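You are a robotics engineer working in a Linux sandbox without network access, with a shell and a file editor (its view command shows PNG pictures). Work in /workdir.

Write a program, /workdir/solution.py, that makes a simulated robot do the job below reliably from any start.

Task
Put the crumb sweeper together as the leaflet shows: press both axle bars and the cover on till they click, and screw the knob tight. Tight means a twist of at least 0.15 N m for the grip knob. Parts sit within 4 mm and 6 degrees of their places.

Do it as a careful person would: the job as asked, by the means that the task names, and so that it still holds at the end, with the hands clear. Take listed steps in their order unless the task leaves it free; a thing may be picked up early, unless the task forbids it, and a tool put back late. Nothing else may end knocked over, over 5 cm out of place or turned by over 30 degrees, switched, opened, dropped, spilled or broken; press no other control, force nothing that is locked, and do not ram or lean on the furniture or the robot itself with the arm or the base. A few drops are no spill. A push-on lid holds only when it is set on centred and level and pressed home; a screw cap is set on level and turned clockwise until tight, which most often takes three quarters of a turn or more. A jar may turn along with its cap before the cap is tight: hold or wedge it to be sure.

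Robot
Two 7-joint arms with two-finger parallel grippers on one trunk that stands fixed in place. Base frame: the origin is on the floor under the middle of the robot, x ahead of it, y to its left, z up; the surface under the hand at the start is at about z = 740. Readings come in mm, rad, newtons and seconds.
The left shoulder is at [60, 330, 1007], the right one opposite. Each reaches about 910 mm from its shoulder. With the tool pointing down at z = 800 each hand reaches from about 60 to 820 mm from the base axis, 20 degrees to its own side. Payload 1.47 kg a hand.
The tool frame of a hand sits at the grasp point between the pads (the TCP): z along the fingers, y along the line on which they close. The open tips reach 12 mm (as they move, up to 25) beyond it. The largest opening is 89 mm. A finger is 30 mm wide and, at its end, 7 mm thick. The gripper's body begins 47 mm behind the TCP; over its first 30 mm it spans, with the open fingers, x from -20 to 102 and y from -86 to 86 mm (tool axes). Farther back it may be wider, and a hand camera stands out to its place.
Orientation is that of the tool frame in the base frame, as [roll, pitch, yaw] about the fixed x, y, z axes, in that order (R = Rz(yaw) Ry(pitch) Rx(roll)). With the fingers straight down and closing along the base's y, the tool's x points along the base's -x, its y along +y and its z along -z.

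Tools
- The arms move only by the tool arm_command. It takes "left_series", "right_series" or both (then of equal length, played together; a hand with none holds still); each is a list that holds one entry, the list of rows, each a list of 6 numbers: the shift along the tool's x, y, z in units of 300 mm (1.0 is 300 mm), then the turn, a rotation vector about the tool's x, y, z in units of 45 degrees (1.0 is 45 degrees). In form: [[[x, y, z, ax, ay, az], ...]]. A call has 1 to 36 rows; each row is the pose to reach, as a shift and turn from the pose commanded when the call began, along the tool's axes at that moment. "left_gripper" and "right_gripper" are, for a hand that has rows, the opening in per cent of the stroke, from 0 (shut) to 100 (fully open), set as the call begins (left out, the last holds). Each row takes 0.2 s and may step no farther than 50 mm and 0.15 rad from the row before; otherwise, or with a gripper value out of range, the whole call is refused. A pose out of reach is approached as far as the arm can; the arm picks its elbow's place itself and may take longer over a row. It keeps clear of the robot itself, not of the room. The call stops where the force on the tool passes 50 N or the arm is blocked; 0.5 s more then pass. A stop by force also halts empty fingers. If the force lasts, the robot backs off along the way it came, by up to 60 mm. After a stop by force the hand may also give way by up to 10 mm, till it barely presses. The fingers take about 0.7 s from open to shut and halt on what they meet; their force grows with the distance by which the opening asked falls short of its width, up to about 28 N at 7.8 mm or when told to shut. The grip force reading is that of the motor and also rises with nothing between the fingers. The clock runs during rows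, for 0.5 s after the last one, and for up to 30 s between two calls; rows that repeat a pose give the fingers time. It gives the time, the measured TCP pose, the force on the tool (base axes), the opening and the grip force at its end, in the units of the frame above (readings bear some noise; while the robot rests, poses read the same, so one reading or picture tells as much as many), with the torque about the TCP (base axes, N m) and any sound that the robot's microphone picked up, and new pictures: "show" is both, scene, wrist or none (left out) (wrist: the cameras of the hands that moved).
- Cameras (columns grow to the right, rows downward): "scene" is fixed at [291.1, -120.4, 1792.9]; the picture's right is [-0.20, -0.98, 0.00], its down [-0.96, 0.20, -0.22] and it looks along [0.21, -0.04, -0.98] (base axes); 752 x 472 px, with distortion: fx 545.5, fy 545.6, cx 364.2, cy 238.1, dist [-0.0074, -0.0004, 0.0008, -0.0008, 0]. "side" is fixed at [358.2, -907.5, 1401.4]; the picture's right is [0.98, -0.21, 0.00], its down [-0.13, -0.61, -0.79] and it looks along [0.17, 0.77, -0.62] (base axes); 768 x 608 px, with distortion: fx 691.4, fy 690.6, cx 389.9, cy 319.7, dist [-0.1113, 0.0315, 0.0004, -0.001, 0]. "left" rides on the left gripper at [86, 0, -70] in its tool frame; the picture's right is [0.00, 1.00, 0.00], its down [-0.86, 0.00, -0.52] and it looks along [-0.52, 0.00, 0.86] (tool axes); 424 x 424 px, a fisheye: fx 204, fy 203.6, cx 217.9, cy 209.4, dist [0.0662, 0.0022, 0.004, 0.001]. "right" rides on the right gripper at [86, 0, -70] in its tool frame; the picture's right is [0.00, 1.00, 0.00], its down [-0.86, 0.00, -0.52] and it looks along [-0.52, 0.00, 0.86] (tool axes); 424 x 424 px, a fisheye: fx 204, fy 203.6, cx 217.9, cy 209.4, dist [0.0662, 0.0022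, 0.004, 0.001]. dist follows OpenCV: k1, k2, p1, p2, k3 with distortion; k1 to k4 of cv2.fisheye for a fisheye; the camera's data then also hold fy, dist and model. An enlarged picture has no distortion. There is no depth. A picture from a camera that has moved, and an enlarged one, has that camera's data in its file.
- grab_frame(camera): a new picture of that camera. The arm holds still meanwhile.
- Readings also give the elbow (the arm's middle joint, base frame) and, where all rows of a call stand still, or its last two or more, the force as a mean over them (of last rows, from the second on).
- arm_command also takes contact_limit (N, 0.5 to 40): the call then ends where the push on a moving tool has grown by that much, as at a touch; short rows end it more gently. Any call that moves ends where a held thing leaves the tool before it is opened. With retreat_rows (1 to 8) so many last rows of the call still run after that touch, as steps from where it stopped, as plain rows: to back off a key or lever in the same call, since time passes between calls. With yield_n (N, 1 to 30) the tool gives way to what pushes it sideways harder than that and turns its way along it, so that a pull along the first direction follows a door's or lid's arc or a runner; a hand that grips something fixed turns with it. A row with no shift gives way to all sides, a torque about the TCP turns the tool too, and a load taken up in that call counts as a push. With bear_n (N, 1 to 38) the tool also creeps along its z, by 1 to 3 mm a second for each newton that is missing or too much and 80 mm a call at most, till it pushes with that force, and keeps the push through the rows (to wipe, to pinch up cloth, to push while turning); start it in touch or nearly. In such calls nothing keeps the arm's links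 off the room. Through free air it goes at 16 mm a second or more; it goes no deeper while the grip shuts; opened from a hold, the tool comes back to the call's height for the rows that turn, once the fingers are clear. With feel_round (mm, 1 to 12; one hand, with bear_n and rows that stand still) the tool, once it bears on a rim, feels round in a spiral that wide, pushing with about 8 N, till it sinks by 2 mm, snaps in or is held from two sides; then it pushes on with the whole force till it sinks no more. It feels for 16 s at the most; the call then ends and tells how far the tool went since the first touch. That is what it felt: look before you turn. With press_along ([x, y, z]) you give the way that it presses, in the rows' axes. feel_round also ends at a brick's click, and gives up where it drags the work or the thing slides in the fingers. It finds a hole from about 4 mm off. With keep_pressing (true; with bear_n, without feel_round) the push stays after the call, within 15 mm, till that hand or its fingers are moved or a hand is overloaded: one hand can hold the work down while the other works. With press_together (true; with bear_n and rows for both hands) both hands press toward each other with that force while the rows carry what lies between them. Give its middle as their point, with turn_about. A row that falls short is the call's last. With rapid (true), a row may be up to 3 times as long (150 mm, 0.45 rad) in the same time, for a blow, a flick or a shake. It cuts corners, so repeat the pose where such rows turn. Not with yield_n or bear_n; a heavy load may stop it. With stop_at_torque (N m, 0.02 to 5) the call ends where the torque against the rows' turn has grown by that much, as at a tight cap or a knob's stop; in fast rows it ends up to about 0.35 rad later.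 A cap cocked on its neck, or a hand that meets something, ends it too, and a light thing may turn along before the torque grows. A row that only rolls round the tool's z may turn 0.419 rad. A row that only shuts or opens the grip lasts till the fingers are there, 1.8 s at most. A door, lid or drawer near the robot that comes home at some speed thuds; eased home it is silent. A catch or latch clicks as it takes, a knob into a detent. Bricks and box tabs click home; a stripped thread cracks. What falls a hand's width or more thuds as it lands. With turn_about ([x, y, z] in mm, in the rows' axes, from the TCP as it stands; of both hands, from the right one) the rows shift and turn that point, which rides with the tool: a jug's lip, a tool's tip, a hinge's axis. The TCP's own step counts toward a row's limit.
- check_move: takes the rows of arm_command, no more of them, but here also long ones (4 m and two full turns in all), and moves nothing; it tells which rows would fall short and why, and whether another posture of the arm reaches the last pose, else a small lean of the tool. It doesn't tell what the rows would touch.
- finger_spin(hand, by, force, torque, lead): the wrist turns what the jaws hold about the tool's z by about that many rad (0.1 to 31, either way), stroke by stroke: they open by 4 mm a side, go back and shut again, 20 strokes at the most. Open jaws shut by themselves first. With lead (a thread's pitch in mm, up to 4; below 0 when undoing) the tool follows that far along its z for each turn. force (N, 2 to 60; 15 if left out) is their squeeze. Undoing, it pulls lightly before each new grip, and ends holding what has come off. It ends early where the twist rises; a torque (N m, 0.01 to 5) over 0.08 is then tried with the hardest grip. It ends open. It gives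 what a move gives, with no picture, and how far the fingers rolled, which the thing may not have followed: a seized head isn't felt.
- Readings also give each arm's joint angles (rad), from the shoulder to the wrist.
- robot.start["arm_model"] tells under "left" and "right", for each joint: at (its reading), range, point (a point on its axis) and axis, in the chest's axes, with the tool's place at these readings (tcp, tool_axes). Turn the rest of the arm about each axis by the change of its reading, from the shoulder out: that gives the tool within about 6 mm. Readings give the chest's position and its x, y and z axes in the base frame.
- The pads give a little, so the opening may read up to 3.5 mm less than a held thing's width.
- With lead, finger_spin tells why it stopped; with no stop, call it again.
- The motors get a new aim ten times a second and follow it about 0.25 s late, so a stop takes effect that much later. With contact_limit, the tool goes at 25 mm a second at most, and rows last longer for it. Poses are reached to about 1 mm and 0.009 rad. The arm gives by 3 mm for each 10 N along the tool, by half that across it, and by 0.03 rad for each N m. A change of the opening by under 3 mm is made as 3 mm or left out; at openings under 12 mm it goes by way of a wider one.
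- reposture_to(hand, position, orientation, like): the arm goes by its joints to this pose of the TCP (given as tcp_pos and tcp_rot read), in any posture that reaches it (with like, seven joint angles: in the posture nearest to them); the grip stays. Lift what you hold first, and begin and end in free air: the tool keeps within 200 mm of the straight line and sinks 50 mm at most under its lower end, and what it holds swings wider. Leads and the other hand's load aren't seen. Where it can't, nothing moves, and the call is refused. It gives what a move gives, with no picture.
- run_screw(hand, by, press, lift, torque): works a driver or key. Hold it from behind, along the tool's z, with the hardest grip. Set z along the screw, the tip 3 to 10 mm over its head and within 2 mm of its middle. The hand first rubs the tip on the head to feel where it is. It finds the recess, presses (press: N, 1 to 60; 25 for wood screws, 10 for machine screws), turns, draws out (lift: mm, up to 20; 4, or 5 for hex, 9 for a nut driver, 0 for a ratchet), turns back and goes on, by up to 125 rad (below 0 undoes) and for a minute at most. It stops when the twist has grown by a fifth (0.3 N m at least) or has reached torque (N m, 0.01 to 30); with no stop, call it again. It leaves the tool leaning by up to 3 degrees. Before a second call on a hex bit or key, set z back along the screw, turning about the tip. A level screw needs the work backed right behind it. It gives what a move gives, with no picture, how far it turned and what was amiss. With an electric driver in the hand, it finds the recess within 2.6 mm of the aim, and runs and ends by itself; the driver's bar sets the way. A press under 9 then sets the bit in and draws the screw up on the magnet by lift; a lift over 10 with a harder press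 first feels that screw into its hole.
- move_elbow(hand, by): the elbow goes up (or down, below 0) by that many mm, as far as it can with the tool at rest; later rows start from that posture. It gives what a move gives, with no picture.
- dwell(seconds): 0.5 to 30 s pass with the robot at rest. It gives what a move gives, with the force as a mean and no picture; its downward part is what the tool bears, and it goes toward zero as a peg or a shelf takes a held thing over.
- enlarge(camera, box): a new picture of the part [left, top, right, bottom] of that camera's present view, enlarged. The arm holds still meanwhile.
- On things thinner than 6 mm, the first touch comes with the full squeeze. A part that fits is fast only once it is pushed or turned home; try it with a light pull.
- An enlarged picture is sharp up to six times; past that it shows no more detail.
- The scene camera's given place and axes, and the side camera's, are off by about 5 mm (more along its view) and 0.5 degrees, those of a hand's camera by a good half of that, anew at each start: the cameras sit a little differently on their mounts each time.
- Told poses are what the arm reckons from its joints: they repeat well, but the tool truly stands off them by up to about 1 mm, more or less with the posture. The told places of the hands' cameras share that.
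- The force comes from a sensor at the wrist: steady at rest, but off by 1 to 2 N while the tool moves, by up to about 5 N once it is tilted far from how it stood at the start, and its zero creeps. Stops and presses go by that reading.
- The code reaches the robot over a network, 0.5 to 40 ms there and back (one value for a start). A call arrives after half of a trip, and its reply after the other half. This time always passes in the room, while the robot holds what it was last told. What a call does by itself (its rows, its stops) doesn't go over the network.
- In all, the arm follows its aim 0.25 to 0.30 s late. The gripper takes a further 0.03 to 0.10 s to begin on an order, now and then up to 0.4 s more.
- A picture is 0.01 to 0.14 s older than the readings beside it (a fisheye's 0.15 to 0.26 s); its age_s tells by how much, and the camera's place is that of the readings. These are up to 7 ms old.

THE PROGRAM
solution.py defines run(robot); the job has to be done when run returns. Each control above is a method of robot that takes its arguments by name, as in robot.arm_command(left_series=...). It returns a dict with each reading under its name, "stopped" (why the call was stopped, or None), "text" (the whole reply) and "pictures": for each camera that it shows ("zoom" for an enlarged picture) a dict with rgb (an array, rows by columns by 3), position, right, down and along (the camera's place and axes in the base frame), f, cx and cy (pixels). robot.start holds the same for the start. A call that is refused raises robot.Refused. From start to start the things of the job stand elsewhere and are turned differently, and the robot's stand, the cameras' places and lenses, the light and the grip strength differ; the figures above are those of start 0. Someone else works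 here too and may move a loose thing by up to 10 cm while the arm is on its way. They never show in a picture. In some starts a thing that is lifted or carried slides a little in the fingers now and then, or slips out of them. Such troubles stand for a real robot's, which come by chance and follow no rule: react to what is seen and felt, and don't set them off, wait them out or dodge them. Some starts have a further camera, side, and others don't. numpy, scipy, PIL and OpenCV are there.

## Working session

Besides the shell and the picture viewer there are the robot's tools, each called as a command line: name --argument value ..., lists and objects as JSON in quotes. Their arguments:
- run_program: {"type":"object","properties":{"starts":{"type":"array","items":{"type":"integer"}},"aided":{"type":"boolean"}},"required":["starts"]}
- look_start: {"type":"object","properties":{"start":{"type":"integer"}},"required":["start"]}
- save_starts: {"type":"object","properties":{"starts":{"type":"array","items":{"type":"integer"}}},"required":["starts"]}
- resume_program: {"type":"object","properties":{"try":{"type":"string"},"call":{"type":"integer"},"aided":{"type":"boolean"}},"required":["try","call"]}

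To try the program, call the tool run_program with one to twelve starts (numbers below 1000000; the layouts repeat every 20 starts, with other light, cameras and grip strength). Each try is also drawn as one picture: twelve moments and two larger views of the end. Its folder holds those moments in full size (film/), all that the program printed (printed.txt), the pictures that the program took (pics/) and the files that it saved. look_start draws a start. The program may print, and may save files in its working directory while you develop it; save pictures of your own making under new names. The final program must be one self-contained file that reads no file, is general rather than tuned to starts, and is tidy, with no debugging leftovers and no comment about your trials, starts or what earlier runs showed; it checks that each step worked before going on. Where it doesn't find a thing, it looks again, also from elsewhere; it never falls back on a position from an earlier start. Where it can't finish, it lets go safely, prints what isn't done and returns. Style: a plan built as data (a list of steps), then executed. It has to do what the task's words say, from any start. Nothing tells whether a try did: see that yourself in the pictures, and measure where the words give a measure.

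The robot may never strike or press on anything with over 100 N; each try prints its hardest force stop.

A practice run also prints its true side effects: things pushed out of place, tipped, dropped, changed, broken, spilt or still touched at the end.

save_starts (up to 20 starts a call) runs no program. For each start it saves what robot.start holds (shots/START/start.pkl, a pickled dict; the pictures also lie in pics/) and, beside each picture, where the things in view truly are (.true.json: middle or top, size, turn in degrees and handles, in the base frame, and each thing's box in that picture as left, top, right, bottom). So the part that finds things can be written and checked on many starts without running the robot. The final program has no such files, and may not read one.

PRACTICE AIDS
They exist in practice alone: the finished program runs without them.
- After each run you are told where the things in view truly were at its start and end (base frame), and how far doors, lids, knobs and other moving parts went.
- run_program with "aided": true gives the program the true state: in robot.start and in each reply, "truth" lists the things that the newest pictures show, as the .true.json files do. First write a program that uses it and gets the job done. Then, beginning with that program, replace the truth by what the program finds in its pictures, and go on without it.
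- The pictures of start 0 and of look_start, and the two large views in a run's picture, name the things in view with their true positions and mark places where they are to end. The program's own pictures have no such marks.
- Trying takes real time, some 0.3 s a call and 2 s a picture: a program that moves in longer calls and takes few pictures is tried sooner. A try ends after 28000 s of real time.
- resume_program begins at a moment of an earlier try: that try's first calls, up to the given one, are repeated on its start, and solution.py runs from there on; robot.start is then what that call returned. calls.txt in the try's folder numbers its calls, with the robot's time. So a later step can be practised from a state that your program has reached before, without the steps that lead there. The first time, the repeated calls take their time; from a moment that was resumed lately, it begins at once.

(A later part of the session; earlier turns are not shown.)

run_program --starts '[9,1]'

```text
start 9: the program ran to its end; ended at 447 s after 260 calls; force stops 0; side effects: none; picture: runs/011_start9/film.png
truly, at the start (base frame, mm): sweeper chassis middle [428.0, -85.0, 754.0], turned -97.0 degrees; wheel axle middle [406.0, 315.0, 749.0], turned -138.0 degrees; brush roller middle [584.0, -73.0, 752.0], turned -58.0 degrees; crumb pan middle [583.0, 293.0, 752.0], turned -59.0 degrees; wheel axle middle [343.0, 94.0, 749.0], turned 160.0 degrees; brush roller middle [477.0, 141.0, 752.0], turned 10.0 degrees; crumb pan middle [568.0, 159.0, 752.0], turned -83.0 degrees; brush comb middle [409.0, 132.0, 751.0], turned -167.0 degrees; axle bar middle [339.0, -83.0, 745.0], turned -83.0 degrees; axle bar middle [278.0, -13.0, 745.0], turned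 93.0 degrees; sweeper cover middle [511.0, -363.0, 762.0], turned 61.0 degrees; grip knob middle [563.0, -191.0, 757.0], turned -95.0 degrees
truly, at the end (base frame, mm): sweeper chassis middle [438.0, -86.0, 754.0], turned -110.0 degrees; wheel axle middle [412.0, -158.0, 749.0], turned -110.0 degrees; brush roller middle [431.0, -104.0, 752.0], turned -110.0 degrees; crumb pan middle [421.0, -132.0, 755.0], turned -110.0 degrees; wheel axle middle [463.0, -13.0, 749.0], turned 70.0 degrees; brush roller middle [444.0, -68.0, 752.0], turned 70.0 degrees; crumb pan middle [454.0, -39.0, 755.0], turned -110.0 degrees; brush comb middle [437.0, -85.0, 758.0], turned -110.0 degrees; axle bar middle [399.0, -72.0, 765.0], turned -110.0 degrees; axle bar middle [476.0, -99.0, 765.0], turned 71.0 degrees; sweeper cover middle [438.0, -86.0, 778.0], turned 70.0 degrees; grip knob middle [438.0, -86.0, 808.0], turned -2.0 degrees; white dish middle [535.0, 745.0, 748.0], turned -90.0 degrees; tasting cup middle [305.0, -840.0, 757.0], turned -90.0 degrees; funnel lid middle [395.0, -850.0, 748.0], turned -90.0 degrees; filter disc middle [490.0, -855.0, 767.0], turned -90.0 degrees

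start 1: the program ran to its end; ended at 654 s after 436 calls; force stops 0; side effects: none; picture: runs/011_start1/film.png
truly, at the start (base frame, mm): sweeper chassis middle [415.0, -49.0, 754.0], turned -71.0 degrees; wheel axle middle [458.0, 155.0, 749.0], turned 63.0 degrees; brush roller middle [295.0, 134.0, 752.0], turned -39.0 degrees; crumb pan middle [556.0, 88.0, 752.0], turned 75.0 degrees; wheel axle middle [551.0, -114.0, 749.0], turned 31.0 degrees; brush roller middle [245.0, -43.0, 752.0], turned -4.0 degrees; crumb pan middle [576.0, 221.0, 752.0], turned -24.0 degrees; brush comb middle [342.0, 218.0, 751.0], turned -96.0 degrees; axle bar middle [610.0, -135.0, 745.0], turned 85.0 degrees; axle bar middle [295.0, -39.0, 745.0], turned -95.0 degrees; sweeper cover middle [513.0, -357.0, 762.0], turned -42.0 degrees; grip knob middle [342.0, -320.0, 757.0], turned -69.0 degrees; leaflet middle [787.0, -132.0, 873.0], turned -91.0 degrees
truly, at the end (base frame, mm): sweeper chassis middle [424.0, -64.0, 754.0], turned -90.0 degrees; wheel axle middle [423.0, 14.0, 749.0], turned 90.0 degrees; brush roller middle [424.0, -83.0, 752.0], turned -90.0 degrees; crumb pan middle [424.0, -14.0, 755.0], turned 90.0 degrees; wheel axle middle [425.0, -141.0, 749.0], turned 91.0 degrees; brush roller middle [424.0, -45.0, 752.0], turned 90.0 degrees; crumb pan middle [425.0, -112.0, 755.0], turned -90.0 degrees; brush comb middle [424.0, -64.0, 758.0], turned -90.0 degrees; axle bar middle [465.0, -63.0, 765.0], turned 90.0 degrees; axle bar middle [383.0, -64.0, 765.0], turned -90.0 degrees; sweeper cover middle [424.0, -64.0, 778.0], turned -90.0 degrees; grip knob middle [424.0, -64.0, 808.0], turned 26.0 degrees; toothpick pot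 middle [330.0, 765.0, 770.0], turned -90.0 degrees; white dish middle [535.0, 695.0, 748.0], turned -90.0 degrees
brush roller: the brush roller is not where it was
comb: the comb does not go into its place
comb: the comb does not go into its place
comb: the comb does not go into its place
axle bar: the axle bar does not go into its place
```

```bash
cd /workdir; ls; wc -l src/*.py; cat mk.sh; ls runs | tail
```

```text
cal.pkl
devlib.py
dv.py
dx.py
e1.py
e1_old.py
e2.py
e3.py
m1.py
m10.py
m11.py
m12.py
m13.py
m14.py
m15.py
m16.py
m17.py
m2.py
m3.py
m4.py
m5.py
m6.py
m7.py
m8.py
m9.py
mk.sh
mont.py
mount9.pkl
ortho.py
pfit.py
pics
runs
shots
solution.py
src
start0
tl.py
v
   73 src/a_head.py
  111 src/b_solid.py
   96 src/c_parts.py
  164 src/d_view.py
   99 src/e_find.py
  143 src/f_hand.py
  128 src/g_bench.py
  272 src/h_skills.py
   58 src/i_plan.py
 1144 total
#!/bin/bash
# development build: library parts + logging + experiment
cat src/*.py dx.py "$@" > solution.py; python3 -c "exec(open('solution.py').read())"
005_start7
006_start7
007_start2
007_start7
007_start9
008_start7
009_start9
010_start9
011_start1
011_start9
```

```bash
cd /workdir; cat src/a_head.py src/b_solid.py src/c_parts.py
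```

```text
"""Assembles the crumb sweeper as its leaflet shows.

Every part is known by a small solid model. Parts are found by colour in a plan view of the table
and then measured by fitting the model's edges to a hand camera's picture. A held part and the
place it goes to are measured in the same picture, and each part is set down by touch.
Lengths are in mm, forces in N, angles in rad.
"""
import functools
import itertools
import math
from collections import namedtuple

import cv2
import numpy as np
from scipy.spatial.transform import Rotation

TABLE_Z = 740.0
EX, EY, EZ = np.eye(3)
SIDES = (1, -1)
QUARTER = math.pi / 2


# ---------------------------------------------------------------- poses (4 x 4 matrices)

def pose(position=(0, 0, 0), turn=(0, 0, 0)):
    T = np.eye(4)
    T[:3, :3] = Rotation.from_rotvec(np.array(turn, float)).as_matrix()
    T[:3, 3] = position
    return T


def flat(x, y, z, yaw=0.0):
    return pose((x, y, z), (0, 0, yaw))


FINGERS_DOWN = pose(turn=(math.pi, 0, 0))


def inverse(T):
    return np.linalg.inv(T)


def carry(T, points):
    return points @ T[:3, :3].T + T[:3, 3]


def raised(T, height):
    return pose((0, 0, height)) @ T


def levelled(T):
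    return flat(*T[:3, 3], yaw_of(T))


def turn_of(T):
    return Rotation.from_matrix(T[:3, :3]).as_rotvec()


def yaw_of(T):
    return math.atan2(T[1, 0], T[0, 0])


def wrap(angle, period=2 * math.pi):
    return (angle + period / 2) % period - period / 2


def norm(v):
    return float(np.linalg.norm(v))


def unit(v):
    return v / np.maximum(np.linalg.norm(v, axis=-1, keepdims=True), 1e-9)


# ---------------------------------------------------------------- solid models

# Rough colour of each surface; only the sense of the contrast between two of them is used.
PAINT = {"table": (115, 115, 100), "grey": (72, 80, 90), "black": (28, 29, 32),
         "white": (175, 185, 188), "steel": (140, 148, 155), "yellow": (140, 120, 25),
         "green": (45, 110, 70), "blue": (35, 72, 125), "navy": (18, 40, 75),
         "red": (145, 40, 42), "bristle": (50, 47, 36), "unknown": (0, 0, 0)}
PAINTS = list(PAINT)
COLOUR_AXES = np.array([[1 / 3, 1 / 3, 1 / 3], [1, -1, 0], [-0.5, -0.5, 1]], np.float32)
TINTS = np.array(list(PAINT.values()), np.float32) @ COLOUR_AXES.T
TABLE, UNKNOWN = PAINTS.index("table"), PAINTS.index("unknown")


class Solid:
    """A convex body spanned between rings of equally many corners."""

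    def __init__(self, paint, rings):
        rings = np.array(rings, float)
        m, n = rings.shape[:2]
        self.rings = rings
        self.paint = PAINTS.index(paint)
        self.corners = rings.reshape(-1, 3)
        a, b = rings[:-1], np.roll(rings[1:], -1, 1)
        sides = np.cross(b - a, rings[1:] - np.roll(rings[:-1], -1, 1)).reshape(-1, 3)
        caps = [np.cross(r - r[0], np.roll(r, -1, 0) - r[0]).sum(0) for r in rings[[0, -1]]]
        self.normals = unit(np.vstack([sides, caps]))
        on_face = np.vstack([a.reshape(-1, 3), rings[0, 0], rings[-1, 0]])
        outward = np.sign((self.normals * (on_face - self.corners.mean(0))).sum(1))
        self.normals *= outward[:, None]
        self.offsets = (self.normals * on_face).sum(1)
        edges = []
        for i in range(m):
            for j in range(n):
                below = (i - 1) * n + j if i else (m - 1) * n
                above = i * n + j if i < m - 1 else (m - 1) * n + 1
                edges.append((i * n + j, i * n + (j + 1) % n, below, above))
                if i < m - 1:
                    edges.append((i * n + j, (i + 1) * n + j, i * n + j, i * n + (j - 1) % n))
        self.edges = np.array(edges)
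        faces = self.normals[self.edges[:, 2:]]
        self.sharp = (faces[:, 0] * faces[:, 1]).sum(1) < 0.8
        self.centre = (self.corners.min(0) + self.corners.max(0)) / 2
        self.radius = np.linalg.norm(self.corners - self.centre, axis=1).max()

    def moved(self, T):
        return Solid(PAINTS[self.paint], carry(T, self.rings))


def box(paint, xs, ys, zs):
    outline = [(xs[0], ys[0]), (xs[1], ys[0]), (xs[1], ys[1]), (xs[0], ys[1])]
    return Solid(paint, [[(x, y, z) for x, y in outline] for z in zs])


def turned(paint, profile, axis=2, at=(0, 0, 0), sides=28):
    """A body of revolution; the profile lists (place along the axis, radius)."""
    angles = np.arange(sides) * 2 * math.pi / sides
    rings = [np.c_[r * np.cos(angles), r * np.sin(angles), np.full(sides, h)] for h, r in profile]
    return Solid(paint, np.roll(rings, axis - 2, 2) + at)


def rounded(paint, levels):
    """A block with round upright corners; levels list (z, half length, half width, radius)."""
    rings = []
    for z, x, y, r in levels:
        rings.append([(sx * (x - r) + r * math.cos(a), sy * (y - r) + r * math.sin(a), z)
                      for k, (sx, sy) in enumerate([(1, 1), (-1, 1), (-1, -1), (1, -1)])
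                      for a in (k + np.arange(4) / 3) * math.pi / 2])
    return Solid(paint, rings)


def first_hits(bodies, eye, rays):
    """Distance, paint and surface normal of what each ray meets; bodies are (solids, pose)."""
    reach = np.full(len(rays), np.inf)
    paint = np.full(len(rays), TABLE)
    normal = np.tile(EZ, (len(rays), 1))
    for solids, T in bodies:
        start, along = carry(inverse(T), eye), rays @ T[:3, :3]
        for solid in solids:
            to_centre = solid.centre - start
            near = np.flatnonzero(to_centre @ to_centre - (along @ to_centre) ** 2 < solid.radius ** 2)
            if not near.size:
                continue
            slope = along[near] @ solid.normals.T
            slope[slope == 0] = 1e-12
            crossing = (solid.offsets - solid.normals @ start) / slope
            entries = np.where(slope < 0, crossing, -np.inf)
            face, entry = entries.argmax(1), entries.max(1)
            leave = np.where(slope > 0, crossing, np.inf).min(1)
            hit = (entry < leave) & (entry > 0) & (entry < reach[near])
            reach[near[hit]] = entry[hit]
            paint[near[hit]] = solid.paint
            normal[near[hit]] = solid.normals[face[hit]] @ T[:3, :3].T
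    return reach, paint, normal


def edge_samples(solids, eye, spacing):
    """Points and directions along the creases and outlines that face the eye (model axes)."""
    points, tangents = [], []
    for solid in solids:
        facing = (solid.normals @ eye > solid.offsets)[solid.edges[:, 2:]]
        shown = (facing[:, 0] != facing[:, 1]) | (facing[:, 0] & solid.sharp)
        a, b = solid.corners[solid.edges[shown, 0]], solid.corners[solid.edges[shown, 1]]
        lengths = np.linalg.norm(b - a, axis=1)
        counts = np.diff(np.round(np.r_[0, np.cumsum(lengths)] / spacing)).astype(int)
        which = np.repeat(np.arange(len(a)), counts)
        share = (np.arange(len(which)) - (np.cumsum(counts) - counts)[which] + 0.5) / counts[which]
        points.append(a[which] + share[:, None] * (b - a)[which])
        tangents.append(unit(b - a)[which])
    return np.vstack(points), np.vstack(tangents)



# ---------------------------------------------------------------- the parts (x is the long axis)

def slab(paint, outline, ys):
    return Solid(paint, [[(x, y, z) for x, z in outline] for y in ys])


def chassis_solids():
    notches = [(-77, 2.85, 6.6), (-19, 2.85, 9.8), (0, 4.35, 11), (19, 2.85, 9.8), (77, 2.85, 6.6)]
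    stops = [-96] + [x + k * half for x, half, _ in notches for k in (-1, 1)] + [96]
    solids = []
    for s in SIDES:
        rail = (s * 36, s * 46)
        for a, b in zip(stops[::2], stops[1::2]):
            solids.append(slab("grey", [(a, 0), (b, 0), (b, 18), (b - 2, 20), (a + 2, 20), (a, 18)], rail))
        solids += [box("grey", (x - half, x + half), rail, (0, floor)) for x, half, floor in notches]
        solids += [turned("grey", [(20, 2), (26.2, 2), (27, 1.4)], at=(t * 49, s * 41, 0), sides=10) for t in SIDES]
        solids += [box("grey", (s * a, s * b), (-36, 36), (0, top))
                   for a, b, top in [(32, 34, 8), (34, 62, 3), (62, 64, 8), (92, 96, 8.3)]]
    return solids


def spindle_solids(body, radius, end, end_from, end_radius, bevel):
    solids = [turned(body, [(-end_from, radius), (end_from, radius)], 0)]
    for s in SIDES:
        rim = [(end_from, -bevel), (end_from + bevel, 0), (34.9 - bevel, 0), (34.9, -bevel)]
        solids.append(turned(end, [(s * x, end_radius + r) for x, r in rim], 0))
        solids.append(turned("steel", [(s * 34.9, 2.5), (s * 44.4, 2.5), (s * 45, 1.9)], 0, sides=12))
    return solids


def finger_solids(opening, paint="black"):
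    """The two fingers in the tool's axes; what lies farther back only hides things."""
    def blade(half, end, r):
        arc = [(half - r + r * math.cos(a), end - r + r * math.sin(a)) for a in np.arange(4) * math.pi / 6]
        return [(half, end - 40)] + arc + [(-x, z) for x, z in arc[::-1]] + [(-half, end - 40)]

    tip, y = tip_reach(opening), opening / 2
    solids = []
    for s in SIDES:
        solids += [slab(paint, blade(14.6, tip - 1.5, 3.2), (s * y, s * (y + 2))),
                   slab(paint, blade(15.6, tip, 4.1), (s * (y + 2), s * (y + 6.9))),
                   box(paint, (-7.7, 7.7), (s * (y + 6.9), s * (y + 13.85)), (tip - 45, tip - 11.8)),
                   box("unknown", (-22, 22), (s * (y - 1), s * (y + 45)), (-70, tip - 38))]
    return solids + [box("unknown", (-30, 35), (-90, 90), (-200, -47))]


def tip_reach(opening):
    """How far the finger tips stand beyond the TCP."""
    return float(np.interp(opening, [0, 16, 30, 40, 50, 70, 80, 89], [25, 25.2, 24.9, 24, 22.7, 18.7, 15.6, 12.3]))


class Kind:
    """A kind of part. It is gripped across `width` with the finger tips at the pose `tips`;
    `rest` is its origin's height over the table, `period` the turn after which it looks the same."""

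    def __init__(self, name, solids, width, tips, rest=0.0, period=math.pi):
        self.name, self.solids, self.width, self.tips = name, solids, width, tips
        self.rest, self.period = rest, period
        self.high = np.vstack([solid.corners for solid in solids]).max(0)

    def turns(self):
        return [flat(0, 0, 0, yaw) for yaw in np.arange(0, 6.2, self.period or QUARTER / 2)]

    def grip(self):
        """The part's pose in the tool's axes when it is held as meant."""
        return inverse(self.tips @ FINGERS_DOWN @ flat(0, 0, -tip_reach(self.width)))

    def gap(self, T, points):
        """Distance of these points from the part's outline on the table."""
        local = np.abs(carry(inverse(levelled(T)), points)[..., :2])
        return np.linalg.norm(np.maximum(local - self.high[:2], 0), axis=-1)

    def outline(self, T):
        steps = np.linspace(-1, 1, 7)
        return carry(T, np.array([(x, y, 0) for x in steps for y in steps]) * self.high)


CHASSIS = Kind("chassis", chassis_solids(), 10, flat(0, 41, 4))
AXLE = Kind("wheel axle", spindle_solids("white", 5, "black", 27, 9, 1), 10, flat(0, 0, -4.5), rest=9)
ROLLER = Kind("brush roller", spindle_solids("bristle", 11.5, "yellow", 31.7, 11.9, 0.65), 23.5, flat(0, 0, -4.5),
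              rest=12)
COMB = Kind("comb", [box("green", (-34.9, 34.9), (-4, 4), (0, 22.8)), box("green", (-31, 31), (-4.6, 4.6), (1.5, 14.5))]
            + [box("green", (s * 34.9, s * 44.7), (-4, 4), (5.3, 13.4)) for s in SIDES], 8, flat(0, 0, 15))
PAN = Kind("crumb pan", [rounded("blue", [(0, 33.2, 12.1, 2.5), (1.2, 34.3, 13.25, 3.7), (23.5, 35, 13.5, 3.7),
                                          (24, 34.6, 13, 3.2)]),
                         rounded("navy", [(23, 33.2, 11.75, 2), (24.05, 33.2, 11.75, 2)])], 27, flat(0, 0, 16.5))
BAR = Kind("axle bar", [box("white", (-93, 93), (-5, 5), (0, 10))]
           + [turned("black", [(9, 2.6), (10.05, 2.6)], at=(s * 49, 0, 0), sides=12) for s in SIDES],
           10, flat(-21, 0, 4))
COVER = Kind("cover", [box("red", (-99.4, 99.4), (-49.35, 49.35), (0, 17.4)),
                       turned("red", [(17.4, 16.1), (31.5, 16.1), (32.5, 15.1)]),
                       turned("steel", [(32.5, 4), (43.2, 4), (44, 3.2)], sides=14)], 33, flat(0, 0, 20, QUARTER))
KNOB = Kind("grip knob", [turned("black", [(0, 14.5), (16, 14.5)]),
                          turned("black", [(16, 14.5), (22, 22), (32, 22), (35, 12)])], 43.5, flat(0, 0, 17), period=0)
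```

```bash
cd /workdir; cat src/d_view.py src/e_find.py
```

```text
# ---------------------------------------------------------------- pictures and model fitting

Edges = namedtuple("Edges", "points across contrast")
Fit = namedtuple("Fit", "pose support count points targets across weights")


class View:
    """One picture with its camera, which stands where it is told to unless `camera` is given."""

    def __init__(self, picture, camera=None, hides=()):
        self.rgb = np.asarray(picture["rgb"])
        if camera is None:
            axes = np.array([picture["right"], picture["down"], picture["along"]], float).T
            camera = pose(picture["position"], Rotation.from_matrix(axes).as_rotvec())
        self.pose = camera
        self.focal = np.array([picture["f"], picture.get("fy", picture["f"])], float)
        self.middle = np.array([picture["cx"], picture["cy"]], float)
        self.model, self.dist = picture.get("model"), picture.get("dist")
        self.hides = list(hides)
        self.size = np.array(self.rgb.shape[1::-1])
        self.tints = cv2.GaussianBlur(self.rgb.astype(np.float32), (0, 0), 0.6) @ COLOUR_AXES.T

    @property
    def eye(self):
        return self.pose[:3, 3]

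    def project(self, points, camera=None):
        x, y, z = np.moveaxis(carry(inverse(self.pose if camera is None else camera), points), -1, 0)
        if self.model == "fisheye":
            r = np.hypot(x, y) + 1e-9
            angle = np.arctan2(r, z)
            gain = angle * np.polyval([*self.dist[::-1], 1], angle ** 2) / r
            x, y = x * gain, y * gain
        else:
            x, y = x / np.maximum(z, 1), y / np.maximum(z, 1)
            if self.model == "radial":
                k1, k2, p1, p2, k3 = self.dist
                r2 = np.minimum(x * x + y * y, 1.5)
                gain = np.polyval([k3, k2, k1, 1], r2)
                x, y = (x * gain + 2 * p1 * x * y + p2 * (r2 + 2 * x * x),
                        y * gain + 2 * p2 * x * y + p1 * (r2 + 2 * y * y))
        return np.stack([x, y], -1) * self.focal + self.middle

    def shows(self, pixels, margin=4):
        inside = ((pixels > margin) & (pixels < self.size - 1 - margin)).all(-1)
        if self.model == "fisheye":
            inside &= np.linalg.norm(pixels - self.middle, axis=-1) < 1.1 * self.focal[0]
        return inside

    def sample(self, pixels, image=None):
        """The picture's values at an (n, m, 2) array of pixel places."""
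        image = self.tints if image is None else image
        return cv2.remap(image, pixels.astype(np.float32), None, cv2.INTER_LINEAR,
                         borderMode=cv2.BORDER_REPLICATE)

    def mm_per_pixel(self, point):
        step = self.project(np.array([point, point + self.pose[:3, 0]]))
        return 1 / norm(step[1] - step[0])

    def edges(self, solids, T, others=()):
        """The model's edges that this picture should show, with the contrast expected of each."""
        scale = self.mm_per_pixel(T[:3, 3])
        local, tangents = edge_samples(solids, carry(inverse(T), self.eye), max(1.0, 2.5 * scale))
        points, tangents = carry(T, local), tangents @ T[:3, :3].T
        pixels = self.project(points)
        rays = unit(points - self.eye)
        aside = unit(np.cross(tangents, rays))
        bodies = [(solids, T), *others, *self.hides]
        distance = np.linalg.norm(points - self.eye, axis=1)
        keep = self.shows(pixels) & (first_hits(bodies, self.eye, rays)[0] > distance - 0.3)
        keep &= np.linalg.norm(np.cross(tangents, rays), axis=1) > 0.25
        tints = []
        for gap in (2.2, 0.7, -0.7, -2.2):
            _, paint, normal = first_hits(bodies, self.eye, unit(points + gap * scale * aside - self.eye))
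            keep &= paint != UNKNOWN
            tints.append(TINTS[paint] * (0.6 + 0.4 * np.clip(normal[:, 2:], 0, 1)))
        contrast = tints[1] - tints[2]
        before, own, after = np.linalg.norm(np.diff(tints, axis=0), axis=2)
        keep &= (own > 20) & (np.maximum(before, after) < np.maximum(25, 0.55 * own))
        contrast[np.linalg.norm(contrast[:, 1:], axis=1) > 35, 0] *= 0.3
        along = unit(self.project(points + 0.2 * tangents) - pixels)
        across = along[:, ::-1] * (1, -1)
        across *= np.sign((across * (self.project(points + 0.2 * aside) - pixels)).sum(1))[:, None]
        return Edges(local[keep], across[keep], unit(contrast[keep]))

    def edge_strength(self, edges, T, steps, adapt):
        """Contrast in the expected sense at each edge point, so many pixels across the edge;
        with `adapt`, the colours found beside the edge correct that sense."""
        pixels = self.project(carry(T, edges.points))
        places = pixels[:, None] + np.r_[steps[0] - 0.5, steps, steps[-1] + 0.5][:, None] * edges.across[:, None]
        along = edges.across[:, None, ::-1] * (1, -1)
        profile = sum(self.sample(places + k * along) for k in (-1, 0, 1)) / 3
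        sense = edges.contrast
        if adapt:
            seen = unit((profile[:, -3] - profile[:, 2]) * (1, 0.4, 0.4))
            sense = np.where((unit(profile[:, -3] - profile[:, 2]) * sense).sum(1, keepdims=True) > 0.2, seen, sense)
        return pixels, ((profile[:, 2:] - profile[:, :-2]) * sense[:, None]).sum(2)


def search(view, solids, T, span, others=()):
    """The pose within `span` (shifts and turns in the model's axes) whose edges match best."""
    edges = view.edges(solids, T, others)
    if len(edges.points) < 12:
        return T
    pick = np.linspace(0, len(edges.points) - 1, min(len(edges.points), 220)).astype(int)
    points, across, contrast = (a[pick] for a in edges)
    scale = view.mm_per_pixel(T[:3, 3])
    lever = np.sqrt([(points[:, [1, 2]] ** 2).sum(1).max(), (points[:, [0, 2]] ** 2).sum(1).max(),
                     (points[:, :2] ** 2).sum(1).max()])
    span = np.array(span, float)
    travel = span * np.r_[1, 1, 1, lever]
    step = max(1.2 * scale, 0.5)
    while np.prod(2 * np.ceil(travel / step) + 1) > 5000:
        step *= 1.15
    blur = max(0.6 * step / scale, 0.7)
    image = cv2.GaussianBlur(view.tints, (0, 0), blur)
    grid = np.stack(np.meshgrid(*[np.linspace(-s, s, 2 * int(n) + 1) for s, n in
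                                  zip(span, np.ceil(travel / step))]), -1).reshape(-1, 6)
    turns = Rotation.from_rotvec(grid[:, 3:]).as_matrix()
    pixels = view.project(carry(T, points @ turns.transpose(0, 2, 1) + grid[:, None, :3]))
    rise = view.sample(pixels + blur * across, image) - view.sample(pixels - blur * across, image)
    best = grid[np.tanh((rise * contrast).sum(2) / 20).sum(1).argmax()]
    T = T @ pose(best[:3], best[3:])
    if step > max(2 * scale, 0.8):
        return search(view, solids, T, np.minimum(span, 1.3 * step / np.r_[1, 1, 1, lever]), others)
    return T


def refine(view, solids, T, sigma, others=(), prior=None):
    """Least-squares fit of the model's edges; `sigma` tells how well the prior pose is known."""
    prior = T if prior is None else prior
    sigma = np.maximum(sigma, 1e-5)
    for radius in (3.5, 2.5, 2.0):
        edges = view.edges(solids, T, others)
        if len(edges.points) < 12:
            return Fit(T, 0.0, 0, None, None, None, None)
        steps = np.arange(-radius - 0.5, radius + 0.6, 0.5)
        pixels, strength = view.edge_strength(edges, T, steps, adapt=radius < 2.5)
        inner = strength[:, 1:-1]
        peaks = (inner >= strength[:, :-2]) & (inner > strength[:, 2:]) & (inner > 2.0)
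        k = (peaks * inner * np.exp(-0.5 * (steps[1:-1] / radius) ** 2)).argmax(1)
        rows = np.arange(len(k))
        before, peak, after = (strength[rows, k + i] for i in range(3))
        shift = steps[k + 1] + 0.25 * (before - after) / np.minimum(before - 2 * peak + after, -1e-6)
        found = peaks[rows, k]
        targets = pixels + (found * shift)[:, None] * edges.across
        trust = found * np.clip(peak / 8, 0, 1)

        def misses(U):
            return ((view.project(carry(U, edges.points)) - targets) * edges.across).sum(1)

        for _ in range(4):
            miss = misses(T)
            nudges = np.diag([1e-2] * 3 + [1e-4] * 3)
            slopes = np.stack([(misses(T @ pose(d[:3], d[3:])) - miss) / d.max() for d in nudges], 1)
            weights = trust / (1 + (miss / (0.3 * radius)) ** 2)
            off = inverse(prior) @ T
            normal = slopes.T * weights @ slopes + np.diag(sigma ** -2)
            step = -np.linalg.solve(normal, slopes.T @ (weights * miss) + np.r_[off[:3, 3], turn_of(off)] / sigma ** 2)
            T = T @ pose(step[:3], step[3:])
    support = float((found & (np.abs(misses(T)) < 1.0)).mean())
    return Fit(T, support, len(k), edges.points, targets, edges.across, weights)



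# ---------------------------------------------------------------- finding things by colour

PLAN_STEP = 2.0
PLAN_POINTS = np.stack(np.meshgrid(np.arange(150, 960, PLAN_STEP), np.arange(-680, 520, PLAN_STEP),
                                   [TABLE_Z + 10]), -1)[:, :, 0]
WORK_AREA = (np.abs(PLAN_POINTS[..., :2] - (500, -40)) < (240, 420)).all(-1)
# Bounds of log brightness, log(red / green) and log(blue / green), each against the table's.
SHADES = {"table": [((-0.6, -0.06, -0.08), (0.3, 0.06, 0.045))],
          "white": [((0.12, -0.1, 0.03), (2, 0.05, 0.2))],
          "dark": [((-4, -0.2, 0.06), (-0.1, 0.06, 0.28)), ((-4, -0.2, -0.12), (-0.5, 0.1, 0.28))],
          "yellow": [((-4, 0.0, -3), (1, 0.3, -0.15))],
          "green": [((-4, -3, -0.6), (1, -0.18, -0.05))],
          "blue": [((-4, -3, 0.25), (1, -0.15, 3))],
          "red": [((-4, 0.3, -0.2), (1, 3, 0.4))]}
SHADE_OF = {"grey": "dark", "black": "dark", "navy": "blue", "bristle": "yellow"}
LEVEL = np.array([5, 5, 0.1, 0.001, 0.001, 0.1])


class PlanView:
    """A picture spread out on the table and sorted into shades."""

    def __init__(self, view):
        self.view = view
        pixels = view.project(PLAN_POINTS)
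        rays = unit(PLAN_POINTS - view.eye)
        seen = view.shows(pixels) & (rays[..., 2] < -0.5)
        seen[seen] = np.isinf(first_hits(view.hides, view.eye, rays[seen])[0])
        blur = max(0.5, 0.4 * PLAN_STEP / view.mm_per_pixel(np.median(PLAN_POINTS[seen], 0)))
        rgb = view.sample(pixels, cv2.GaussianBlur(view.rgb.astype(np.float32), (0, 0), blur)) + 6
        colour = np.log(np.dstack([rgb.mean(2), rgb[..., 0] / rgb[..., 1], rgb[..., 2] / rgb[..., 1]]))
        lit = seen & (colour[..., 0] > 3.7)
        bins = np.arange(-0.25, 0.15, 0.01)
        counts = np.histogram2d(*colour[lit & WORK_AREA, 1:].T, [bins, bins])[0]
        hue = bins[np.array(np.unravel_index(cv2.GaussianBlur(counts, (0, 0), 1.5).argmax(), counts.shape))] + 0.005
        bare = lit & (np.abs(colour[..., 1:] - hue).max(2) < 0.04)
        sums = cv2.blur(np.dstack([colour[..., 0] * bare, bare]), (75, 75))
        usual = np.median(colour[bare, 0]) if bare.any() else 4.6
        colour[..., 0] -= (sums[..., 0] + 0.02 * usual) / (sums[..., 1] + 0.02)
        colour[..., 1:] -= hue
        self.maps = {shade: (seen & np.any([cv2.inRange(colour, *b) for b in bounds], 0)).astype(np.float32)
                     for shade, bounds in SHADES.items()}

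    def candidates(self, kind, allowed):
        """Poses at which the shades lie as they do on the part and on the table around it."""
        best, angle = np.zeros((2, *allowed.shape), np.float32)
        for yaw in np.arange(0, kind.period or 0.01, min(0.2, 8 / kind.high[0])):
            cover = [np.maximum(cv2.filter2D(self.maps[shade], -1, mask / mask.sum(), borderType=cv2.BORDER_CONSTANT), 0)
                     for shade, mask in stencils(kind, yaw).items()]
            score = np.prod(cover, 0) ** (2 / len(cover)) * allowed
            angle[score > best] = yaw
            best = np.maximum(best, score)
        for _ in range(4):
            spot = np.unravel_index(best.argmax(), best.shape)
            if best[spot] < 0.25:
                return
            T = flat(*PLAN_POINTS[spot][:2], TABLE_Z + kind.rest, angle[spot])
            yield T, best[spot]
            best[kind.gap(T, PLAN_POINTS) < 12] = 0

    def find(self, kind, allowed):
        """Poses of such parts, the surest first."""
        found = []
        for T, score in self.candidates(kind, allowed):
            T = search(self.view, kind.solids, T, (14, 14, 0, 0, 0, 0.2 if kind.period else 0))
            fit = refine(self.view, kind.solids, T, LEVEL)
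            if fit.support > 0.5 and score * fit.support > 0.25:
                found.append((score * fit.support, fit.pose))
        return [T for _, T in sorted(found, key=lambda f: -f[0])]

    def leaflet(self):
        """Outline of the standing leaflet as it covers the plan, or None."""
        paper = cv2.morphologyEx(self.maps["white"].astype(np.uint8), cv2.MORPH_CLOSE, np.ones((3, 3)))
        paper[PLAN_POINTS[..., 0] < 560] = 0
        filled = np.zeros_like(paper)
        cv2.drawContours(filled, cv2.findContours(paper, cv2.RETR_EXTERNAL, cv2.CHAIN_APPROX_SIMPLE)[0], -1, 1, -1)
        filled = cv2.morphologyEx(filled, cv2.MORPH_OPEN, np.ones((13, 13)))
        blobs = [c for c in cv2.findContours(filled, cv2.RETR_EXTERNAL, cv2.CHAIN_APPROX_SIMPLE)[0]
                 if cv2.contourArea(c) * PLAN_STEP ** 2 > 12000]
        if not blobs:
            return None
        columns, rows = cv2.convexHull(max(blobs, key=cv2.contourArea))[:, 0].T
        return PLAN_POINTS[rows, columns, :2].astype(np.float32)


@functools.lru_cache(maxsize=None)
def stencils(kind, yaw):
    """Where each shade shows when the part is seen from straight above, and a rim of table round it."""
    half = math.ceil((norm(kind.high[:2]) + 14) / PLAN_STEP)
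    line = np.arange(-half, half + 1) * PLAN_STEP
    points = np.stack(np.meshgrid(line, line, [0]), -1).reshape(-1, 3)
    eye = 1e4 * EZ
    paint = first_hits([(kind.solids, flat(0, 0, 0, yaw))], eye, unit(points - eye))[1].reshape(len(line), -1)
    shade = np.array([SHADE_OF.get(name, name) for name in PAINTS])[paint]
    away = cv2.distanceTransform((paint == TABLE).astype(np.uint8), cv2.DIST_L2, 3) * PLAN_STEP
    masks = {name: shade == name for name in SHADES if (shade == name).sum() > 0.1 * (paint != TABLE).sum()}
    masks["table"] = (away > 5) & (away < 13)
    return {name: mask.astype(np.float32) for name, mask in masks.items()}
```

```bash
cd /workdir; cat src/f_hand.py src/g_bench.py
```

```text
# ---------------------------------------------------------------- one arm and its hand

STROKE = 89.0
SHOULDERS = {"left": np.array([60.0, 330.0, 1007.0]), "right": np.array([60.0, -330.0, 1007.0])}
CAMERA_MOUNT = pose((86, 0, -70), (0, -0.5437, 0)) @ pose(turn=(0, 0, QUARTER))


def between(A, B, step=45.0, turn=0.14):
    """Evenly spaced poses on the straight way from A to B, B included."""
    shift, spin = B[:3, 3] - A[:3, 3], turn_of(inverse(A) @ B)
    n = max(1, math.ceil(norm(shift) / step), math.ceil(norm(spin) / turn))
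    return [pose(shift * i / n) @ A @ pose(turn=spin * i / n) for i in range(1, n + 1)]


def bearing(side, T):
    offset = T[:3, 3] - 247 * T[:3, 2] - SHOULDERS[side]
    return math.atan2(offset[1], offset[0])


def wrist_turn(side, T):
    """The hand's turn from pointing its camera away from the shoulder; it cannot pass half a turn."""
    return wrap(yaw_of(T) - bearing(side, T))


def spare_reach(side, T):
    """How much farther the arm could stretch at this pose."""
    offset = T[:3, 3] - 247 * T[:3, 2] - SHOULDERS[side]
    along = offset @ T[:3, 2]
    return 649 - math.hypot(along, norm(offset - along * T[:3, 2]) - 76)


class Hand:
    def __init__(self, robot, side):
        self.robot, self.side = robot, side
        self.mount, self.mount_support = CAMERA_MOUNT, 0.0
        self.table_z = TABLE_Z
        self.held = None
        self.read(robot.start)
        self.aim = self.pose

    def read(self, reply):
        self.pose = np.eye(4)
        self.pose[:3, :3] = Rotation.from_euler("xyz", reply[self.side + "_tcp_rot"]).as_matrix()
        self.pose[:3, 3] = reply[self.side + "_tcp_pos"]
        self.force = np.array(reply[self.side + "_contact_force"], float)
        self.torque = np.array(reply[self.side + "_torque"], float)
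        self.opening = reply[self.side + "_opening"]
        self.joints = np.array(reply[self.side + "_joint angles"], float)
        self.elbow = np.array(reply[self.side + "_elbow"], float)
        self.reply = reply
        return reply

    def call(self, name, **arguments):
        """Use one of the controls that move the arm by themselves."""
        reply = self.read(getattr(self.robot, name)(hand=self.side, **arguments))
        self.aim = self.pose
        return reply

    def play(self, poses, opening=None, **options):
        """Go through these poses; returns why the arm stopped early, or None."""
        for first in range(0, len(poses), 36):
            batch = poses[first:first + 36]
            steps = [inverse(self.aim) @ T for T in batch]
            rows = [[*map(float, T[:3, 3] / 300), *map(float, turn_of(T) / (math.pi / 4))] for T in steps]
            arguments = {self.side + "_series": [rows], **options}
            if opening is not None:
                arguments[self.side + "_gripper"] = float(np.clip(100 * opening / STROKE, 0, 100))
            stopped = self.read(self.robot.arm_command(**arguments))["stopped"]
            off = inverse(batch[-1]) @ self.pose
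            if stopped or "bear_n" in options or norm(off[:3, 3]) > 4 or norm(turn_of(off)) > 0.04:
                self.aim = self.pose
            else:
                self.aim = batch[-1] @ pose(0.1 * off[:3, 3], 0.1 * turn_of(off))
            if stopped:
                return stopped
        return None

    def go(self, T, opening=None, step=45.0, rest=2, **options):
        return self.play(between(self.aim, T, step) + [T] * rest, opening, **options)

    def grip(self, opening):
        self.play([self.aim] * 2, opening)

    def settle(self, T):
        """Go to T as nearly as the arm can; it moves in whole millimetres."""
        self.go(T, step=10)
        miss = (T[:3, 3] - self.pose[:3, 3]) * (1, 1, 0)
        if np.abs(miss).max() > 0.7:
            self.go(pose(np.round(miss) * (np.abs(miss) > 0.7)) @ self.aim)

    def lower(self, depth, limit=4.0, step=2.5):
        """Go straight down until something is touched; tells whether it was."""
        start = self.aim
        stopped = self.go(raised(start, -depth), step=step, rest=1, contact_limit=limit)
        self.aim = raised(start, self.aim[2, 3] - start[2, 3])
        return bool(stopped)

    def bear(self, force, rows=5):
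        """Push along the fingers; returns the point, from the TCP, at which the push is met."""
        start, push, twist = self.aim, self.force, self.torque
        self.play([start] * rows, bear_n=force)
        self.aim = raised(start, self.aim[2, 3] - start[2, 3])
        return np.cross(EZ, self.torque - twist) * 1000 / max(self.force[2] - push[2], 1.0)

    def route(self, T, height):
        """Up to `height`, across with the wrist turning the way that it can, and down to T."""
        A, B = (raised(U, max(0, height - U[2, 3])) for U in (self.aim, T))
        actual = self.joints[6] * (1 if self.side == "left" else -1)
        spin = wrist_turn(self.side, B) + bearing(self.side, B) - bearing(self.side, A)
        spin -= actual + wrap(wrist_turn(self.side, A) - actual)
        level = pose(turn=(0, 0, -spin)) @ B
        level[:3, 3] = B[:3, 3]
        n = max(len(between(A, level)), math.ceil((abs(spin) + norm(turn_of(inverse(A) @ level))) / 0.14))
        across = []
        for i in range(1, n + 1):
            U = pose(turn=(0, 0, spin * i / n)) @ A @ pose(turn=turn_of(inverse(A) @ level) * i / n)
            U[:3, 3] = A[:3, 3] + (B[:3, 3] - A[:3, 3]) * i / n
            across.append(U)
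        return between(self.aim, A) + across + between(B, T) + [T] * 2

    def travel(self, T, height, opening=None):
        return self.play(self.route(T, height), opening)

    def look(self, calibrate=False):
        """A picture of the hand's camera; the empty fingers in it can tell how the camera is mounted."""
        picture = self.robot.grab_frame(camera=self.side)["pictures"][self.side]
        if calibrate and self.mount_support < 0.9:
            view, fingers = View(picture, self.pose @ CAMERA_MOUNT), finger_solids(self.opening)
            rough = search(view, fingers, self.pose, (10, 8, 10, 0, 0, 0))
            fit = refine(view, fingers, rough, np.array([5, 5, 5, 0.003, 0.003, 0.003]), prior=self.pose)
            if fit.support > self.mount_support:
                self.mount, self.mount_support = inverse(fit.pose) @ view.pose, fit.support
        return View(picture, self.pose @ self.mount, [(finger_solids(self.opening, "unknown"), self.pose)])

    def bulk(self):
        """Rough bodies of the arm, for what it hides from other cameras."""
        wrist = carry(self.pose, -247 * EZ)
        bodies = [([box("unknown", (-50, 125), (-90, 90), (-300, 25))], self.pose)]
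        for a, b in ((wrist, self.elbow), (self.elbow, SHOULDERS[self.side])):
            swing = Rotation.align_vectors([unit(b - a)], [EZ])[0].as_rotvec()
            bodies.append(([turned("unknown", [(-60, 85), (norm(b - a) + 60, 85)], sides=8)], pose(a, swing)))
        return bodies


# ---------------------------------------------------------------- what is known of the table

class Setback(Exception):
    """This attempt at a step went wrong; the step can be begun again."""


Thing = namedtuple("Thing", "kind pose")
Held = namedtuple("Held", "kind grip")

PARKED = {"left": flat(380, 520, 1000, 1.05) @ FINGERS_DOWN, "right": flat(380, -520, 1000, -1.05) @ FINGERS_DOWN}
LOOKOUTS = [("left", 430, 220), ("right", 430, -360), ("right", 430, -80), ("left", 570, 180), ("right", 570, -300)]
TRAVEL_HEIGHT = TABLE_Z + 125
HAND_CORNERS = np.array([(x, s * y, z) for s in SIDES for x, y, z in
                         [(16, 30, 25), (-16, 30, 25), (20, 86, -47), (-20, 86, -47), (112, 28, -50),
                          (120, 28, -95), (55, 60, -150), (-55, 60, -150)]], float)
LEAFLET_LEAN = 0.4


class Bench:
    """The two hands, the loose parts and the sweeper as far as it is built."""

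    def __init__(self, robot, parts):
        self.robot = robot
        self.hands = [Hand(robot, side) for side in SHOULDERS]
        self.active = None
        self.wanted = list(parts)
        self.loose, self.fitted = [], []
        self.chassis, self.sweeper = None, CHASSIS
        self.leaflet = None

    def use(self, hand):
        """Only one arm is over the table at a time."""
        if self.active not in (None, hand):
            self.active.travel(PARKED[self.active.side], 900)
        self.active = hand

    def add(self, kind, seat):
        self.fitted.append(Thing(kind, seat))
        self.wanted.remove(kind)
        self.sweeper = Kind("sweeper", self.sweeper.solids + [solid.moved(seat) for solid in kind.solids],
                            CHASSIS.width, CHASSIS.tips)

    def forget(self, thing):
        self.loose = [other for other in self.loose if other is not thing]

    def things(self):
        return self.loose + ([] if self.chassis is None else [Thing(self.sweeper, self.chassis)])

    def bodies_near(self, T, but=None):
        return [(thing.kind.solids, thing.pose) for thing in self.things()
                if thing is not but and thing.kind.gap(thing.pose, T[:3, 3]) < 150]

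    def clearance(self, points, but=None):
        gaps = [thing.kind.gap(thing.pose, points).min() for thing in self.things() if thing is not but]
        return min(gaps, default=1e3)

    def leaflet_gap(self, points):
        if self.leaflet is None:
            return 1e3
        return min(LEAFLET_LEAN * (z - TABLE_Z) - cv2.pointPolygonTest(self.leaflet, (x, y), True) for x, y, z in points)

    def strain(self, hand, T):
        """How awkward a pose is for this hand; infinite where it cannot be taken."""
        spare = min(spare_reach(hand.side, U) for U in (T, raised(T, 50)))
        turn, gap = abs(wrist_turn(hand.side, T)), self.leaflet_gap(carry(T, HAND_CORNERS))
        if spare < 5 or turn > 2.5 or gap < 8:
            return math.inf
        return max(0, 70 - spare) + 8 * turn ** 2 + 2 * max(0, 40 - gap)

    def free_spot(self, kind, cost):
        """A bare place with room for the fingers round the part; `cost` rates a pose there."""
        best, best_cost = None, math.inf
        for x, y, yaw in itertools.product(range(340, 601, 20), range(-300, 301, 20), np.arange(8) * QUARTER / 2):
            T = flat(x, y, TABLE_Z + kind.rest, yaw)
            outline = kind.outline(T)
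            room = self.clearance(outline)
            crowding = 6 * max(0, 50 - room) + 0.1 * math.hypot(x - 450, y) + max(0, 290 - outline[:, 0].min())
            if room > 12 and crowding < best_cost and crowding + cost(T) < best_cost:
                best, best_cost = T, crowding + cost(T)
        if best is None:
            raise Setback(f"there is no room to put the {kind.name} down")
        return best

    def open_table(self):
        """The places of the plan at which a part that is not yet known may lie."""
        allowed = np.ones(PLAN_POINTS.shape[:2], np.uint8)
        if self.leaflet is not None:
            cv2.fillConvexPoly(allowed, ((self.leaflet - PLAN_POINTS[0, 0, :2]) / PLAN_STEP).astype(np.int32), 0)
        for thing in self.things():
            allowed[thing.kind.gap(thing.pose, PLAN_POINTS) == 0] = 0
        return allowed

    def missing(self, kind):
        if kind is CHASSIS:
            return self.chassis is None
        return self.wanted.count(kind) - sum(thing.kind is kind for thing in self.loose)

    def spot(self, plan, kinds):
        """Take note of the missing parts of these kinds that a plan view shows."""
        for kind in kinds:
            if kind is CHASSIS and self.chassis is None:
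                self.chassis = next(iter(plan.find(self.sweeper, self.open_table())), None)
            elif self.missing(kind) > 0:
                self.loose += [Thing(kind, T) for T in plan.find(kind, self.open_table())[:self.missing(kind)]]

    def survey(self, needed):
        """Find everything afresh: by the fixed cameras, then by the hands' while a needed part is missing."""
        for hand in self.hands:
            if norm(hand.pose[:3, 3] - PARKED[hand.side][:3, 3]) > 10:
                hand.travel(PARKED[hand.side], 950)
        self.active, self.loose, self.chassis = None, [], None
        kinds = [CHASSIS, COVER, BAR, PAN, ROLLER, AXLE, COMB, KNOB]
        arms = [body for hand in self.hands for body in hand.bulk()]
        for camera in ("scene", "side"):
            if camera in self.robot.start["pictures"] and any(map(self.missing, kinds)):
                plan = PlanView(View(self.robot.grab_frame(camera=camera)["pictures"][camera], hides=arms))
                if self.leaflet is None:
                    self.leaflet = plan.leaflet()
                self.spot(plan, kinds)
        for side, x, y in LOOKOUTS:
            if not any(map(self.missing, needed)):
                return
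            hand = next(hand for hand in self.hands if hand.side == side)
            self.use(hand)
            hand.travel(flat(x, y, 960, math.copysign(QUARTER, SHOULDERS[side][1])) @ FINGERS_DOWN, 960, 40)
            self.spot(PlanView(hand.look(calibrate=True)), kinds)
```

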